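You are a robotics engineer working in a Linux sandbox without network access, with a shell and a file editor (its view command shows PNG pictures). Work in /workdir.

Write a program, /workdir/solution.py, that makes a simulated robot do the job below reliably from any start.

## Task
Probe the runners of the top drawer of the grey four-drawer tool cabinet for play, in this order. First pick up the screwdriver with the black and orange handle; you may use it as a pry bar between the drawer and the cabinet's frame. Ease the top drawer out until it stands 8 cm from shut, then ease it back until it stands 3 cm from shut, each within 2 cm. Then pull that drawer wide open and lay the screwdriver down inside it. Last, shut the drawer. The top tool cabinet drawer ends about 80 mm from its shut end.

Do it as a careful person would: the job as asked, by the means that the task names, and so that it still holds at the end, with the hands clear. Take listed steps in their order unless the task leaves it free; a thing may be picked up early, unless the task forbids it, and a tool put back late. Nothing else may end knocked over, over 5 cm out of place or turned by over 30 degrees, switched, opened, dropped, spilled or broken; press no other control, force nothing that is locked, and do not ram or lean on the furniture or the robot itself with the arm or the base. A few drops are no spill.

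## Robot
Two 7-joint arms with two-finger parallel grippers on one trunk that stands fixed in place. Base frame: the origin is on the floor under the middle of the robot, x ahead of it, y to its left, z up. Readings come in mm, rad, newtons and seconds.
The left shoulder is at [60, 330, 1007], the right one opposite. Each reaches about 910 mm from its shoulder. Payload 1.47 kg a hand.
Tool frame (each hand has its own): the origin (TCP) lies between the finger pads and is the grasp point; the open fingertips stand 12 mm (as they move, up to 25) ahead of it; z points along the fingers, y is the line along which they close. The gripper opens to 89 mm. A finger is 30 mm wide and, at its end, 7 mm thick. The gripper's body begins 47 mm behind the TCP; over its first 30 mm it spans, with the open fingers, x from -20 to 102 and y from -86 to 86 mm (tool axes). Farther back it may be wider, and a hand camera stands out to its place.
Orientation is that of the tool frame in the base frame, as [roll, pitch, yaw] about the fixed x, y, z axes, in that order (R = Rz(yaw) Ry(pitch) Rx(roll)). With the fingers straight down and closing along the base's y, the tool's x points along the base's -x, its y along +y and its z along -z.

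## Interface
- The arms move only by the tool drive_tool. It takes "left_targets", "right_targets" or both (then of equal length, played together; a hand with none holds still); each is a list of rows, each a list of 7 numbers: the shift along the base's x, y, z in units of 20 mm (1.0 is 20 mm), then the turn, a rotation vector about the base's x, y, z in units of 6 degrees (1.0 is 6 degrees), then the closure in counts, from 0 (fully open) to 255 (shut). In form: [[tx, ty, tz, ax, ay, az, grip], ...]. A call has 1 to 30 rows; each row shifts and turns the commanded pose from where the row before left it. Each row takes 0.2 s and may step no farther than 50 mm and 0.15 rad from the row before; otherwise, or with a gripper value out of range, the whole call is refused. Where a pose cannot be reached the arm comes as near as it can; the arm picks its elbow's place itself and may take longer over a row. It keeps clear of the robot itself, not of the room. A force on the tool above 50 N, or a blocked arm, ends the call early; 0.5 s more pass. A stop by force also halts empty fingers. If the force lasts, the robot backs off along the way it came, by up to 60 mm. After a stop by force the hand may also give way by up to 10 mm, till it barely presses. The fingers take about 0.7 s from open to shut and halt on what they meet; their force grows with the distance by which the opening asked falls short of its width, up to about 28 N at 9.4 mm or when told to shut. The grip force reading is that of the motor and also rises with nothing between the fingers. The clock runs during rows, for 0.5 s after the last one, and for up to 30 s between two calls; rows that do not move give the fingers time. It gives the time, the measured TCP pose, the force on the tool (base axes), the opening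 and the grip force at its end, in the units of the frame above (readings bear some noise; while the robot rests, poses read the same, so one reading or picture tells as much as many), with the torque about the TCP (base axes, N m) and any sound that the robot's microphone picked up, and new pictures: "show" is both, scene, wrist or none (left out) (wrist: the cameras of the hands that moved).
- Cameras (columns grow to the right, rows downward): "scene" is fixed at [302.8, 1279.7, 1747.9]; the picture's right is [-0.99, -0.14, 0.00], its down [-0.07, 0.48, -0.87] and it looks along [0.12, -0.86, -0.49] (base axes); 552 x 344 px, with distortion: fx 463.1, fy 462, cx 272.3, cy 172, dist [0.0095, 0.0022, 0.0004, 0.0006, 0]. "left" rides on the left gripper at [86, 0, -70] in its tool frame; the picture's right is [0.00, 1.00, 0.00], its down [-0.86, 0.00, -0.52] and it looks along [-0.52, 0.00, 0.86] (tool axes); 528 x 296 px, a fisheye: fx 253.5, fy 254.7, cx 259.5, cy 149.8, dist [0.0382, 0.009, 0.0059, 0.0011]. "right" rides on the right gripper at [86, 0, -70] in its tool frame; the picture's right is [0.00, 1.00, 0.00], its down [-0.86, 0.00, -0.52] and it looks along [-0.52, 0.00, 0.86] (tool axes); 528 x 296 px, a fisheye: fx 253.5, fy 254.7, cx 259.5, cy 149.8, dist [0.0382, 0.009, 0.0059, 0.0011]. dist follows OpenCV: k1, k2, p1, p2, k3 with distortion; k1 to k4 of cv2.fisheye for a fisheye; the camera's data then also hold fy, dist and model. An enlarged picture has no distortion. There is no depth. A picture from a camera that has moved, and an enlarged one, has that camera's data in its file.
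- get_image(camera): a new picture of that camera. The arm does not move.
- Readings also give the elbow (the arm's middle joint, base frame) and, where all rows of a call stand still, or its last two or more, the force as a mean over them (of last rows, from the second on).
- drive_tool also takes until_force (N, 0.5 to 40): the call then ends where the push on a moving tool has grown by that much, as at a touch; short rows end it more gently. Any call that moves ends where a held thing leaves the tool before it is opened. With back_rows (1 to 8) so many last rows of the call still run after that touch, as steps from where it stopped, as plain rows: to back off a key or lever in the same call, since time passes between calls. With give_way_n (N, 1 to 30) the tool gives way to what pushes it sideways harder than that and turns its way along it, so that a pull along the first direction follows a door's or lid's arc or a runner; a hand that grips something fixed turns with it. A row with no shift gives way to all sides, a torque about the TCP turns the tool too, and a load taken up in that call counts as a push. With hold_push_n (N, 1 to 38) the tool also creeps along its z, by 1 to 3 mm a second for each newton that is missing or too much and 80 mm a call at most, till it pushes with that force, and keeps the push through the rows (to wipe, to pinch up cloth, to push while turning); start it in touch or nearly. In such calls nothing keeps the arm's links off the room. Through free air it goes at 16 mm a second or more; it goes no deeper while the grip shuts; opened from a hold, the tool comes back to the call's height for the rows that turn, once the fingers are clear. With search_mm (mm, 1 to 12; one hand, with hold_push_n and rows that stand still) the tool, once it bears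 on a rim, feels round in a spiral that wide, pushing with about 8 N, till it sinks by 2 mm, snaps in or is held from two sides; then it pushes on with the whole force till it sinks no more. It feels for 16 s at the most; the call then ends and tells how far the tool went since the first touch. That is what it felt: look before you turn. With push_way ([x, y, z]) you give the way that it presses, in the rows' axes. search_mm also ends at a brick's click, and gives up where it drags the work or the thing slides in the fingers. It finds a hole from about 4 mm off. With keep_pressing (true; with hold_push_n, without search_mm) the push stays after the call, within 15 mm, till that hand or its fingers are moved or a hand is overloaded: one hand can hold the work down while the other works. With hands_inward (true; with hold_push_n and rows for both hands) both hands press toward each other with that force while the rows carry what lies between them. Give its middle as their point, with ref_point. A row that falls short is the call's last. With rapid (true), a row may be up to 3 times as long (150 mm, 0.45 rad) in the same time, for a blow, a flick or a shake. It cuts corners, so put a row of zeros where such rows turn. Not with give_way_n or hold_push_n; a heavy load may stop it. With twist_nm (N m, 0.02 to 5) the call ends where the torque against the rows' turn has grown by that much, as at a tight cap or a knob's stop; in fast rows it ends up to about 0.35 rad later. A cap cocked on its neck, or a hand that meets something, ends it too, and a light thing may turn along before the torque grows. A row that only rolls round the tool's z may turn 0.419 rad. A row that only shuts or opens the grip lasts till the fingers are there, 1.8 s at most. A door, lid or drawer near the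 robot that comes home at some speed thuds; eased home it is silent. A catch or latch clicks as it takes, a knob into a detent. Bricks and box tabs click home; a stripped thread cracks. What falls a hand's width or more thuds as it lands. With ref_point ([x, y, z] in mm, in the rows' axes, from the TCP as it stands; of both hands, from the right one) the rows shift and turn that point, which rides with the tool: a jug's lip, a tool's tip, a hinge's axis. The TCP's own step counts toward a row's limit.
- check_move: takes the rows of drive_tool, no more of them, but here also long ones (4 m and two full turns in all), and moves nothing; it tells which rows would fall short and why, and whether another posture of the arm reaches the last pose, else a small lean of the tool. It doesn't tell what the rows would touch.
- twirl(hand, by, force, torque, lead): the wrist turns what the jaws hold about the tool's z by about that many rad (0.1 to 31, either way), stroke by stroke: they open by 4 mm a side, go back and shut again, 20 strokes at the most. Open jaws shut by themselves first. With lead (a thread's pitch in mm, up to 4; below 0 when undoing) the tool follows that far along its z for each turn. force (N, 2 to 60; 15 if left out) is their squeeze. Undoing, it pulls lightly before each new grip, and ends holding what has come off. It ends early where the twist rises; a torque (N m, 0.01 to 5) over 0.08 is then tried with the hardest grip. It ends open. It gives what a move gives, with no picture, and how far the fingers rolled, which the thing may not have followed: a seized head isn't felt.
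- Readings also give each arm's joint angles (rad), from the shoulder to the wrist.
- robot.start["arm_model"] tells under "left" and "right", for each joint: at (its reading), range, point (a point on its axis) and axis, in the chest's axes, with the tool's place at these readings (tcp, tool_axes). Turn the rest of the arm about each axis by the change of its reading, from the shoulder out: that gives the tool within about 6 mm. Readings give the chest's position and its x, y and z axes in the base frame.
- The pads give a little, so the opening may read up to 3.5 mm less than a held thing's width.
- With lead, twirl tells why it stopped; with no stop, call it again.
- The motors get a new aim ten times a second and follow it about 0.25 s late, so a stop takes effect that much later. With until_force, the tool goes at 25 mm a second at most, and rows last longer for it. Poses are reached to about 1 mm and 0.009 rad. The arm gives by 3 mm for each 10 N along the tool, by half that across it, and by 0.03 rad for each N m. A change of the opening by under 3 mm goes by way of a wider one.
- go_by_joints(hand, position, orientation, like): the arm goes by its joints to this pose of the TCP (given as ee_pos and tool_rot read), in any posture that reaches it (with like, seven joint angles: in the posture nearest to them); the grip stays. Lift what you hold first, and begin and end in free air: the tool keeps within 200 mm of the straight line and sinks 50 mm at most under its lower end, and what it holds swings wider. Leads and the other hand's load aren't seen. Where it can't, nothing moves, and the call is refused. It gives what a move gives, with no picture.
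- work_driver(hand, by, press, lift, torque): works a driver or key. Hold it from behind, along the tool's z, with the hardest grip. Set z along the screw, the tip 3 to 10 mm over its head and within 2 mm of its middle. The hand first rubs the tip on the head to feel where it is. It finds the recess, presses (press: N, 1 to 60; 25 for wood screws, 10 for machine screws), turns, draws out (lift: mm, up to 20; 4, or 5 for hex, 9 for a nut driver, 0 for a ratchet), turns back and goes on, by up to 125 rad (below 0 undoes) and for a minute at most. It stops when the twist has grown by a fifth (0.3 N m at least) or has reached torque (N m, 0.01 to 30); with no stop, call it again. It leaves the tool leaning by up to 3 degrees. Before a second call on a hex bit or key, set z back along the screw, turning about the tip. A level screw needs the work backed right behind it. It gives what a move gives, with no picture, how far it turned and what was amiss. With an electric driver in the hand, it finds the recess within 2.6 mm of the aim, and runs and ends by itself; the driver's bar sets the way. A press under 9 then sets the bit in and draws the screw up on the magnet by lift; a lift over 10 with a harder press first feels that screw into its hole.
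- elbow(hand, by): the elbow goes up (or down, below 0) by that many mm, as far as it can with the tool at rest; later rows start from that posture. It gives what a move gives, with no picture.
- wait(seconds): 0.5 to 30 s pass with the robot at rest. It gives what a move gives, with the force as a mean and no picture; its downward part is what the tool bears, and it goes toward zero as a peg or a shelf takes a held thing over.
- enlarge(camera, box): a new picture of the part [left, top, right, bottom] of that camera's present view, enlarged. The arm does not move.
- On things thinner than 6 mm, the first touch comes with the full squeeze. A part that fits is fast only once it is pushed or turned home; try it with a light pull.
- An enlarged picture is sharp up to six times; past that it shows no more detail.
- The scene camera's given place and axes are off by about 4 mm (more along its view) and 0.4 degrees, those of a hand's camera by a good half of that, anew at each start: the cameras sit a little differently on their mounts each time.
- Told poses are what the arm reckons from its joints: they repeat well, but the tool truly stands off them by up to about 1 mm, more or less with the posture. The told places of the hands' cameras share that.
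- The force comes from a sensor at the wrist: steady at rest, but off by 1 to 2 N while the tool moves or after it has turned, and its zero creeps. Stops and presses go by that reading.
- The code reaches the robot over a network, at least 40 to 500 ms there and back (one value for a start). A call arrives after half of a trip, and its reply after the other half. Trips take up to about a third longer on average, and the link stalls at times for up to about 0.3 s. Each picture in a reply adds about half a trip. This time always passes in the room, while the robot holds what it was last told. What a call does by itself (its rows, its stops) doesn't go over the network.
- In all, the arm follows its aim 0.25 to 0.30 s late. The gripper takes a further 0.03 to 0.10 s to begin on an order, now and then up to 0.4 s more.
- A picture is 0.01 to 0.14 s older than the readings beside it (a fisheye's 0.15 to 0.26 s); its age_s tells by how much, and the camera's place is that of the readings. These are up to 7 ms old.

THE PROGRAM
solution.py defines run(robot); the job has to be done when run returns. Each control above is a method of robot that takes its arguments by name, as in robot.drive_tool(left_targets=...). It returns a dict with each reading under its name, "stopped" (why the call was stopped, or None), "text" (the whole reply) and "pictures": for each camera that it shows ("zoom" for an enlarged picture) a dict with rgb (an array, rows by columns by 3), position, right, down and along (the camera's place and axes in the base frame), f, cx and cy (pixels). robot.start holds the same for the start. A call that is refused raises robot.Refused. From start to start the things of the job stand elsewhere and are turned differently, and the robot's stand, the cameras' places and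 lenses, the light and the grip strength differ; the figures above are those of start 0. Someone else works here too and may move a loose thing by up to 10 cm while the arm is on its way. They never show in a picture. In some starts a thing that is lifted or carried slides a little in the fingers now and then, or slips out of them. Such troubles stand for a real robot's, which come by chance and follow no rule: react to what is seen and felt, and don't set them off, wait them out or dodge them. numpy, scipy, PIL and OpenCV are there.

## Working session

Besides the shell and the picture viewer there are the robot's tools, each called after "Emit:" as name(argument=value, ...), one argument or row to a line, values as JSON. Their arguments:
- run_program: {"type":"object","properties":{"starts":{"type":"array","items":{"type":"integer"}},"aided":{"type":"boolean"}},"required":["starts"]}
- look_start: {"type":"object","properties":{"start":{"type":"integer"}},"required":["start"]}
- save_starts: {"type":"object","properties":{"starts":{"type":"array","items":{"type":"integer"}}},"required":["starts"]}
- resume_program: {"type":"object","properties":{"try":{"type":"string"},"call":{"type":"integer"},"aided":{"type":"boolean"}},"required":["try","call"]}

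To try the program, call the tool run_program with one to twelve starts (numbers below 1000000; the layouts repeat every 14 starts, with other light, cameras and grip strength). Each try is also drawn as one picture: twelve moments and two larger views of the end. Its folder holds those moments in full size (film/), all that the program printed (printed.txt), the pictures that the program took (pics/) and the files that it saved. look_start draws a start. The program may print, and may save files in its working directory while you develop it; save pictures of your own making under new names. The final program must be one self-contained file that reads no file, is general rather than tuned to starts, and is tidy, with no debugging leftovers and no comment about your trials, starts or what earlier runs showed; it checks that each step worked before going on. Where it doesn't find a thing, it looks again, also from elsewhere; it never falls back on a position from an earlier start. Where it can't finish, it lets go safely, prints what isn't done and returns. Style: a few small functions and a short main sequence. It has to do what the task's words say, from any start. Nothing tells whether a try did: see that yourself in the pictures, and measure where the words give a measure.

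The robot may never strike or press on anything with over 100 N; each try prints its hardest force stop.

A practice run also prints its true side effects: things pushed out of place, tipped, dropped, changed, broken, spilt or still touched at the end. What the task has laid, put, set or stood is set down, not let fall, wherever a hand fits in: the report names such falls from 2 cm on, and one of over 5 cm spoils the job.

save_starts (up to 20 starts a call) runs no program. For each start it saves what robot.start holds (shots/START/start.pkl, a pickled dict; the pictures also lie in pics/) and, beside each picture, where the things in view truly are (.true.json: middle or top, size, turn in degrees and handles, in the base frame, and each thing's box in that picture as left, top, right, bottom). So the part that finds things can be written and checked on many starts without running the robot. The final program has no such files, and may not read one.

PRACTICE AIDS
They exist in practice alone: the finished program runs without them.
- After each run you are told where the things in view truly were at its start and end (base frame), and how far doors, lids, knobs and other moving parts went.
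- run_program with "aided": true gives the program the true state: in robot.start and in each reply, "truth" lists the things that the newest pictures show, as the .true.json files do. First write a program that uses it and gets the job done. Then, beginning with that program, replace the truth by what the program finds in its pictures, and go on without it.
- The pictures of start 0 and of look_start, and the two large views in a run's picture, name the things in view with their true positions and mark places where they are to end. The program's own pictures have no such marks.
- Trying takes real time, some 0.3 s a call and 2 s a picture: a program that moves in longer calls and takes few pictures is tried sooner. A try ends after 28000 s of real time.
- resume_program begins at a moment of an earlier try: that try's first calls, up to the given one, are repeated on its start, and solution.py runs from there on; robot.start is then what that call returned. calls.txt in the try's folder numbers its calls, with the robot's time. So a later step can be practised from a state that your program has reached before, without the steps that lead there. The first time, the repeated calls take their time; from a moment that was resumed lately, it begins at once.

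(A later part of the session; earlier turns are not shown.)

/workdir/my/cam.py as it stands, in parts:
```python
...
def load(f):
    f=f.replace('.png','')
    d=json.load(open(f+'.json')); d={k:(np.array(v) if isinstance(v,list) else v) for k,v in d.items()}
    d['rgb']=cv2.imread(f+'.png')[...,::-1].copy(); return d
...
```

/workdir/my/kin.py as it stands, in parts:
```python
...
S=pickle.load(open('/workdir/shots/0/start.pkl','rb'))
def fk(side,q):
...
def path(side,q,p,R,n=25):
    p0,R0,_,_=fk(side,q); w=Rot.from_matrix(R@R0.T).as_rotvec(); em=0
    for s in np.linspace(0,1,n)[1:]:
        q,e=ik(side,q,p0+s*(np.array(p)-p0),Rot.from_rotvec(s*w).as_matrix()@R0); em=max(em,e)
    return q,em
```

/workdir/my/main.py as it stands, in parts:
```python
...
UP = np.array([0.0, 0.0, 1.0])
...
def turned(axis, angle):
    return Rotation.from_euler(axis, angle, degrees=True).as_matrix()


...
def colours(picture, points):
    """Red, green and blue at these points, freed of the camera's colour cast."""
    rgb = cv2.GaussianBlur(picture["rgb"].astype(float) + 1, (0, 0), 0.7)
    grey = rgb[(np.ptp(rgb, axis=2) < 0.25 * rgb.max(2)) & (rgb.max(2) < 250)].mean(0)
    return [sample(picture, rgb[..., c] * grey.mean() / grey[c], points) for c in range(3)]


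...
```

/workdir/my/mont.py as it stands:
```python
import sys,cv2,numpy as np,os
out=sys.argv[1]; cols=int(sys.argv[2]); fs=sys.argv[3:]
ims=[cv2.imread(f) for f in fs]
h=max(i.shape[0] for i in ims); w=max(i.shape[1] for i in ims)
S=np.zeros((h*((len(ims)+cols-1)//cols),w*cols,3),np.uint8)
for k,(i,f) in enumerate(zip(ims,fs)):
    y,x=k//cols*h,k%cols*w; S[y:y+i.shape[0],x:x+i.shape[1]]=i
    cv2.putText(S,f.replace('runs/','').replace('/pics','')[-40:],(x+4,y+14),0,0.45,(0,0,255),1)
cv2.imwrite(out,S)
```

View /workdir/runs/011_start13/film.png

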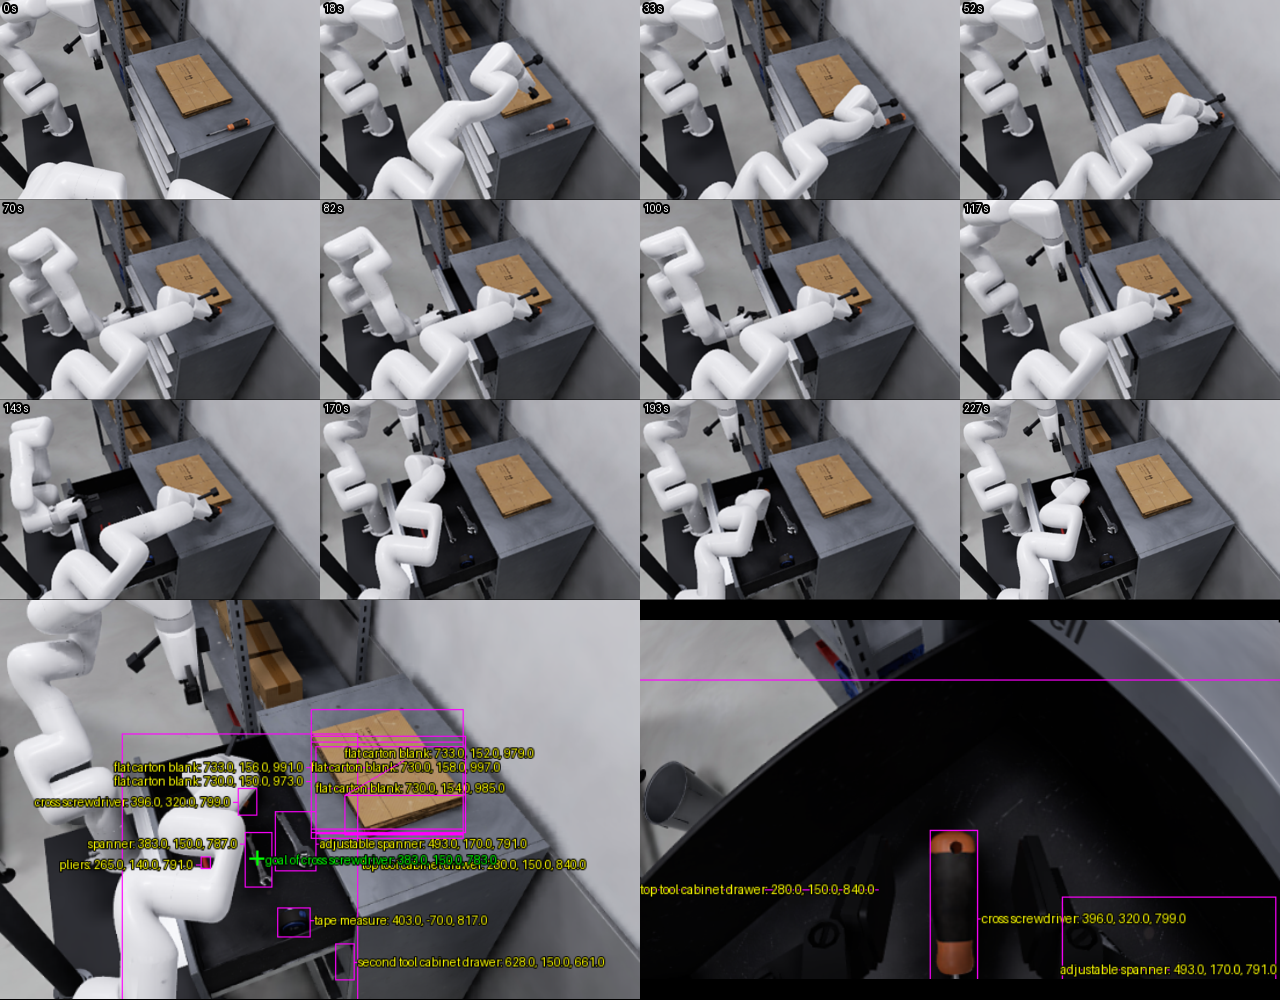

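```bash
cd /workdir && cat > my/clear.py <<'E'
import sys,re,glob; sys.path.insert(0,'my')
from kin import *
def boxd(p,lo,hi): return np.linalg.norm(np.maximum(np.maximum(np.array(lo)-p,p-np.array(hi)),0),axis=-1)
for d in sys.argv[1:]:
    L=open(d+'/log.txt').read().split('\n'); op=0; best={}
    for l in L:
        m=re.search(r'see_cabinet \(array\(\[(.*?)\]',l)
        if m: o=np.array(eval(m.group(1)))
        m=re.search(r'see_opening (.*)',l)
        if m: op=float(m.group(1))
        m=re.search(r'^(\d+) (\S+) ([LR]) .* q=(\[.*?\])',l)
        if m and int(m.group(1))>9:
            side='left' if m.group(3)=='L' else 'right'
            p,R,P,A=fk(side,eval(m.group(4)))
            fl=p-150*R[:,2]
            # chain
            knee=P[4]+A[4]*((P[3]-P[4])@A[4])
            pts=[P[1],P[3],knee,P[5],p-247*R[:,2],fl]
            for k,(a,b) in enumerate(zip(pts,pts[1:])):
                s=a+np.linspace(0,1,12)[:,None]*(b-a)
                dd=min(boxd(s,[o[0]+45,o[1]-330,0],[o[0]+500,o[1]+330,970]).min(),
                       boxd(s,[o[0]-op,o[1]-315,770],[o[0]-op+50,o[1]+315,942]).min(),
                       boxd(s,[o[0]-op+40,o[1]-300,770],[o[0]+50,o[1]-290,930]).min(),
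                       boxd(s,[o[0]+130,o[1]-170,970],[o[0]+380,o[1]+170,1000]).min())
                key=(side[0],k)
                if key not in best or dd<best[key][0]: best[key]=(round(dd),m.group(1))
    print(d,{k:v for k,v in sorted(best.items()) if v[0]<140})
E
python3 my/clear.py runs/011_*; python3 - <<'E'
import sys; sys.path.insert(0,'/workdir/my')
from kin import *
print(fk('right',[1.2, 1.0, -0.3, 1.4, -1.1, -0.0, 1.4])[2]); print(S['arm_model']['right']['range'])
print(fk('right',[0.3, 0.9, -0.0, 0.9, -0.5, 0.5, 0.7])[2])
E
python3 my/mont.py my/m.png 2 runs/011_start13/film/*{03,04,10,11}*.png 2>/dev/null; ls runs/011_start13/film
```

```text
runs/011_start0 {('l', 0): (96, '81'), ('l', 2): (68, '76'), ('l', 3): (32, '79'), ('l', 4): (32, '76'), ('r', 2): (135, '63'), ('r', 3): (135, '63'), ('r', 4): (129, '18')}
runs/011_start1 {('l', 0): (92, '80'), ('l', 2): (63, '78'), ('l', 3): (15, '78'), ('l', 4): (15, '78'), ('r', 2): (88, '64'), ('r', 3): (88, '64'), ('r', 4): (63, '63')}
runs/011_start10 {('l', 0): (94, '60'), ('l', 2): (69, '79'), ('l', 3): (34, '79'), ('l', 4): (34, '76'), ('r', 2): (102, '65'), ('r', 3): (102, '65'), ('r', 4): (85, '64')}
runs/011_start13 {('l', 0): (95, '73'), ('l', 4): (92, '53'), ('r', 0): (133, '92'), ('r', 2): (129, '96'), ('r', 3): (114, '97'), ('r', 4): (114, '97')}
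runs/011_start2 {('l', 0): (96, '60'), ('l', 2): (68, '79'), ('l', 3): (31, '79'), ('l', 4): (31, '76'), ('r', 2): (122, '65'), ('r', 3): (122, '65'), ('r', 4): (97, '64')}
runs/011_start3 {}
runs/011_start4 {('l', 0): (123, '60'), ('l', 2): (64, '76'), ('l', 3): (30, '76'), ('l', 4): (30, '76'), ('r', 2): (118, '64'), ('r', 3): (118, '64'), ('r', 4): (111, '64')}
runs/011_start5 {('l', 0): (97, '74'), ('l', 2): (62, '93'), ('l', 3): (8, '93'), ('l', 4): (8, '93'), ('r', 4): (121, '79')}
runs/011_start6 {('l', 0): (94, '60'), ('l', 2): (69, '79'), ('l', 3): (34, '79'), ('l', 4): (34, '76'), ('r', 2): (121, '64'), ('r', 3): (121, '64'), ('r', 4): (71, '65')}
runs/011_start7 {('l', 0): (93, '81'), ('l', 2): (63, '79'), ('l', 3): (14, '79'), ('l', 4): (14, '79'), ('r', 4): (110, '64')}
runs/011_start8 {('l', 0): (98, '60'), ('l', 2): (66, '76'), ('l', 3): (28, '79'), ('l', 4): (28, '76'), ('r', 2): (120, '64'), ('r', 3): (120, '64'), ('r', 4): (105, '65')}
runs/011_start9 {('l', 0): (96, '73'), ('l', 2): (68, '92'), ('l', 3): (31, '92'), ('l', 4): (31, '89'), ('r', 0): (137, '77'), ('r', 2): (107, '78'), ('r', 3): (91, '78'), ('r', 4): (87, '78')}
[[  60.   -330.   1007.  ]
 [  60.   -330.   1007.  ]
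 [ 149.36 -100.21 1165.35]
 [ 173.68  -80.6  1123.09]
 [ 364.65  146.29  935.16]
 [ 364.65  146.29  935.16]
 [ 365.1   253.    873.45]]
[[-3.05433, 3.05433], [-2.02458, 2.05949], [-3.05433, 3.05433], [-0.05236, 3.15905], [-3.05433, 3.05433], [-1.65806, 3.10669], [-3.05433, 3.05433]]
[[  60.   -330.   1007.  ]
 [  60.   -330.   1007.  ]
 [ 279.27 -262.2  1189.17]
 [ 310.46 -252.58 1147.98]
 [ 645.84 -148.78 1145.72]
 [ 645.84 -148.78 1145.72]
 [ 759.96 -103.3  1135.4 ]]
00_0s.png
01_18s.png
02_33s.png
03_52s.png
04_70s.png
05_82s.png
06_100s.png
07_117s.png
08_143s.png
09_170s.png
10_193s.png
11_227s.png
```

```bash
cd /workdir && cat > my/t3.py <<'E'
import sys,glob,re; sys.path.insert(0,'my')
from cam import *; from main import *
np.set_printoptions(precision=0,suppress=True,linewidth=250)
fs=[]
for d in sorted(glob.glob('runs/011_*')):
    L=open(d+'/log.txt').read()
    m=re.search(r'in hand, expected \[(.*?)\]\n.*yaw (\S+)',L)
    if not m: continue
    c=np.array(m.group(1).split(),float)-[0,0,4]; yaw=float(m.group(2))
    n=L[:m.start()].count('look R'); f=sorted(glob.glob(d+'/pics/*right.png'))[n+1]; p=load(f); fs.append(f)
    way=turned('z',yaw)[:,0]; way*=-np.sign(way@p['down'])
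    s=np.arange(-70,81,5.)
    red,green,blue=colours(p,c+np.outer(s,way)+8*UP)
    o=(red - 1.6 * green + 0.6 * blue) / (red + 40) * (green - blue > 0.15 * (red - blue))
    print(d[9:].ljust(8),' '.join(f'{v*100:3.0f}' for v in o))
print(' '*8,' '.join(f'{v:3.0f}' for v in s))
import os; os.system('python3 my/mont.py my/m.png 3 '+' '.join(fs))
E
python3 my/t3.py
```

```text
start0     0   0   0   0   0   0   0  26  25  10   1   2   2   0   1   3   2   1   1   1  -0   0  24  17  17   0  -0   0   0  -1   1
start1     0   0   0   0   0   0  22  -2   2   1   1   0   0   5  -0   0   0   1   1   0   4   7   4   4   5  13  -1   0  -1  -0  -1
start10    0   0   0   0   6  20   0   1   1   0   1  -2  -1  -2  -1   1   1  -1   0   0   2   9   8   8   9  19  -0  -1   0   0  -0
start13    0   0   0   0   0   0   0   0   1   0   1   0   1   3   3   3   3   1   1   1  19  33  25  24   0  -0   0  -0  -2   0   0
start2     0   0   0   0   0  24  23  17   1   0  -1   1   0  -0  -2   1   0   0   0   3   4  18  16  15  19  22   0   0   0   0   0
start4     0   0   0   0   5  25  25  25  24   2   2   1   0   0   0   0   3   0   0  -1  26   0  13  17  27  25   0  -0   0   0   0
start5     0   0  -1   1   9  23  23   4   0   1  -1  -0   1   2   2   3   2   1   3   1   2  15  12  13  12  14  25  -1  -1  -0  -1
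start6     0   4  19  21  15   1  -2   0   0   1  -0  -2   3   2   1   0   2   2   2   2   2  17  15  14  10   9  16   1  -0   0  -1
start7    15  22  20   7   1   2   1   0   0   2  -0   2   1   2   2   1   0   3  -0   1  15  13  13  10   8  13  21   0   0  -0  -1
start8     0   0   0  13   0   0   1   1   3   3   3   2   2   2   3   2   4   3   2   1   3  13  11   8   9  15  -0  -0   0  -0  -1
start9     0   0   0   0   0   0   0  27  27  -3   0   0   0  -2   2   0   0   0   0   0   0  14  20  26   0   0   0   0  -0   0   0
         -70 -65 -60 -55 -50 -45 -40 -35 -30 -25 -20 -15 -10  -5   0   5  10  15  20  25  30  35  40  45  50  55  60  65  70  75  80
```

View /workdir/my/m.png

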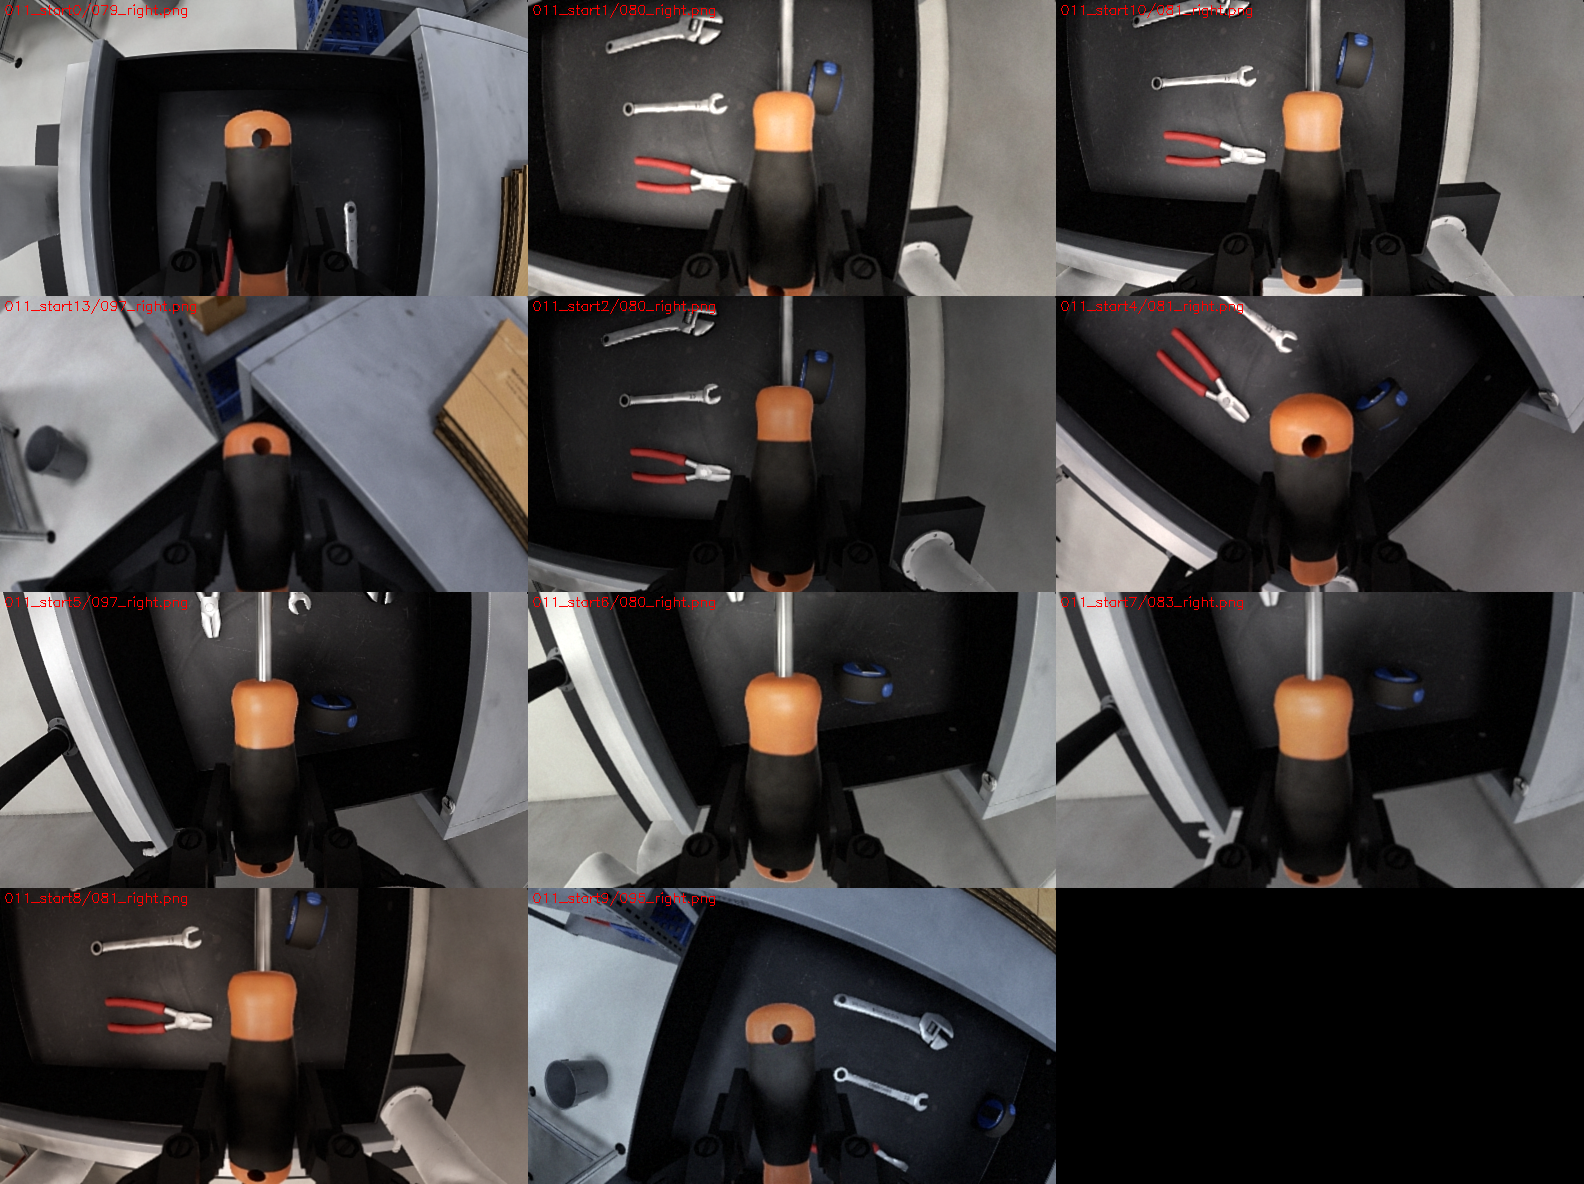

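```bash
cd /workdir && sed -n 18,32p runs/011_start2/calls.txt | cut -c1-150; cat > solution.py <<'E'
def run(robot):
    def show(r): print({k: v for k, v in r.items() if k in ('stopped', 'heard', 'left_gripper_width', 'right_gripper_width', 'left_ee_pos', 'right_ee_pos')})
    show(robot.start)
    g = round(255 * (1 - 19 / 89))
    show(robot.drive_tool(left_targets=[[0, 0, 0, 0, 0, 0, g]]))
    r = robot.drive_tool(left_targets=[[0, -0.6, 0, 0, 0, 0, g]] * 28); show(r); print(r['text'][:600])
    show(robot.drive_tool(left_targets=[[-1, 0, 0, 0, 0, 0, 100]] * 3))
    show(robot.drive_tool(right_targets=[[0, 0, -1, 0, 0, 0, 255]] * 2))
    for w in (30, 32, 33):
        g = round(255 * (1 - w / 89))
        show(robot.drive_tool(right_targets=[[0, 0, 0, 0, 0, 0, g]]))
        r = robot.drive_tool(right_targets=[[0, 0, 2.4, 0, 0, 0, g], [0, 0, -2.4, 0, 0, 0, g]] * 6); show(r)
        if r['stopped']: print(r['text'][:600]); break
E
```

```text
18 27.2 s drive_tool
19 29.0 s drive_tool
20 29.8 s drive_tool
21 30.8 s drive_tool
22 35.0 s drive_tool
23 37.0 s drive_tool
24 41.7 s drive_tool
25 42.5 s drive_tool
26 43.7 s drive_tool
27 44.5 s drive_tool
28 47.9 s drive_tool
29 49.6 s drive_tool
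30 50.6 s drive_tool
31 52.6 s drive_tool
32 56.8 s drive_tool
```

Emit:
resume_program(
  try="011_start2",
  call=27,
  aided=true,
)

```text
start 2: the program ran to its end; ended at 56 s after 8 calls; force stops 0; side effects: screwdriver was dropped, not set down; cross screwdriver was let fall 5 cm into its place; picture: runs/012_start2/film.png
truly, at the start (base frame, mm): cross screwdriver middle [788.0, -91.0, 985.0], turned -4.0 degrees; top tool cabinet drawer middle [628.0, 150.0, 840.0], slid to 0.0 (shut 0.0, open 375.0)
truly, at the end (base frame, mm): cross screwdriver middle [757.0, -54.0, 984.0], turned -7.0 degrees; top tool cabinet drawer middle [628.0, 150.0, 840.0], slid to 0.7 (shut 0.0, open 375.0); flat carton blank middle [730.0, 158.0, 997.0], turned -91.0 degrees; flat carton blank middle [733.0, 156.0, 991.0], turned -88.0 degrees; flat carton blank middle [730.0, 154.0, 985.0], turned -90.0 degrees; flat carton blank middle [733.0, 152.0, 979.0], turned -92.0 degrees; flat carton blank middle [730.0, 150.0, 973.0], turned -89.0 degrees; second tool cabinet drawer middle [628.0, 150.0, 661.0], slid to 0.0 (shut 0.0, open 375.0)
truly, parts that move: top tool cabinet drawer slides from 0 (shut) to 375 (open) mm: 0 at the start, 0 to 0.7 on the way, 0.7 at the end; second tool cabinet drawer slides from 0 (shut) to 375 (open) mm: 0 at the start, 0 to 0 on the way, 0 at the end
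2], 'right_gripper_width': 34.3}
{'stopped': 'stopped in row 5 (left hand): the held thing left the tool; the commanded pose is now the measured one', 'left_ee_pos': [483.5, 79.9, 931.8], 'left_gripper_width': 23.6, 'right_ee_pos': [694.3, -80.1, 1078.4], 'right_gripper_width': 34.3}
clock: 46.8
left_ee_pos: [483.5, 79.9, 931.8]
left_tool_rot: [1.567, 0.0, 1.575]
left_wrist_force: [3.0, -11.8, -4.7]
left_ft_torque: [-0.07, -0.3, -0.07]
left_gripper_width: 23.6
left_grasp_force: 11.3
left_joint angles: [0.963, 0.119, -0.051, 2.637, -2.19, 1.339, -1.878]
left_elbow: [112.1, 260.0, 1292.3]
right_ee_pos: [694.3, -80.1, 1078.4]
right_tool_rot: [-3.141, -0.352, -0.073]
right_wrist_force: [-0.1, -0.1, -0.9]
right_ft_torque: [0.02, 0.0, 0.0]
right_gripper_width: 34.3
right_grasp_force: 22.5
right_joint angles: [0.307, 0.504, 0.185, 1.154, -0.286, 1.194, 0.595]
right_elbow: [234.9,
{'stopped': None, 'left_ee_pos': [423.8, 88.0, 931.9], 'left_gripper_width': 54.4, 'right_ee_pos': [693.8, -79.2, 1077.9], 'right_gripper_width': 34.3}
{'stopped': None, 'left_ee_pos': [424.2, 88.2, 932.0], 'left_gripper_width': 54.4, 'right_ee_pos': [694.1, -79.3, 1038.7], 'right_gripper_width': 34.3}
{'stopped': None, 'left_ee_pos': [424.2, 88.2, 932.0], 'left_gripper_width': 54.4, 'right_ee_pos': [694.1, -79.3, 1038.3], 'right_gripper_width': 34.0}
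{'stopped': None, 'left_ee_pos': [423.9, 88.2, 932.2], 'left_gripper_width': 54.4, 'right_ee_pos': [694.2, -78.7, 1047.0], 'right_gripper_width': 34.0}
{'stopped': None, 'left_ee_pos': [424.2, 88.2, 932.0], 'left_gripper_width': 54.4, 'right_ee_pos': [693.9, -79.3, 1038.4], 'right_gripper_width': 34.0}
{'stopped': 'stopped in row 5 (right hand): the held thing left the tool; the commanded pose is now the measured one', 'left_ee_pos': [424.2, 88.0, 931.8], 'left_gripper_width': 54.4, 'right_ee_pos': [695.4, -77.3, 1095.9], 'right_gripper_width': 32.8}
clock: 56.3
left_ee_pos: [424.2, 88.0, 931.8]
left_tool_rot: [1.569, 0.0, 1.59]
left_wrist_force: [-0.1, -0.3, 0.0]
left_ft_torque: [0.0, 0.01, 0.02]
left_gripper_width: 54.4
left_grasp_force: 0.0
left_joint angles: [1.045, 0.03, 0.044, 2.761, -2.011, 1.421, -1.888]
left_elbow: [88.8, 276.0, 1298.2]
right_ee_pos: [695.4, -77.3, 1095.9]
right_tool_rot: [-3.121, -0.382, -0.08]
right_wrist_force: [0.2, 0.2, -2.8]
right_ft_torque: [0.03, -0.09, 0.09]
right_gripper_width: 32.8
right_grasp_force: 0.0
right_joint angles: [0.325, 0.482, 0.159, 1.152, -0.265, 1.178, 0.588]
right_elbow: [229.0, -264.0,
```

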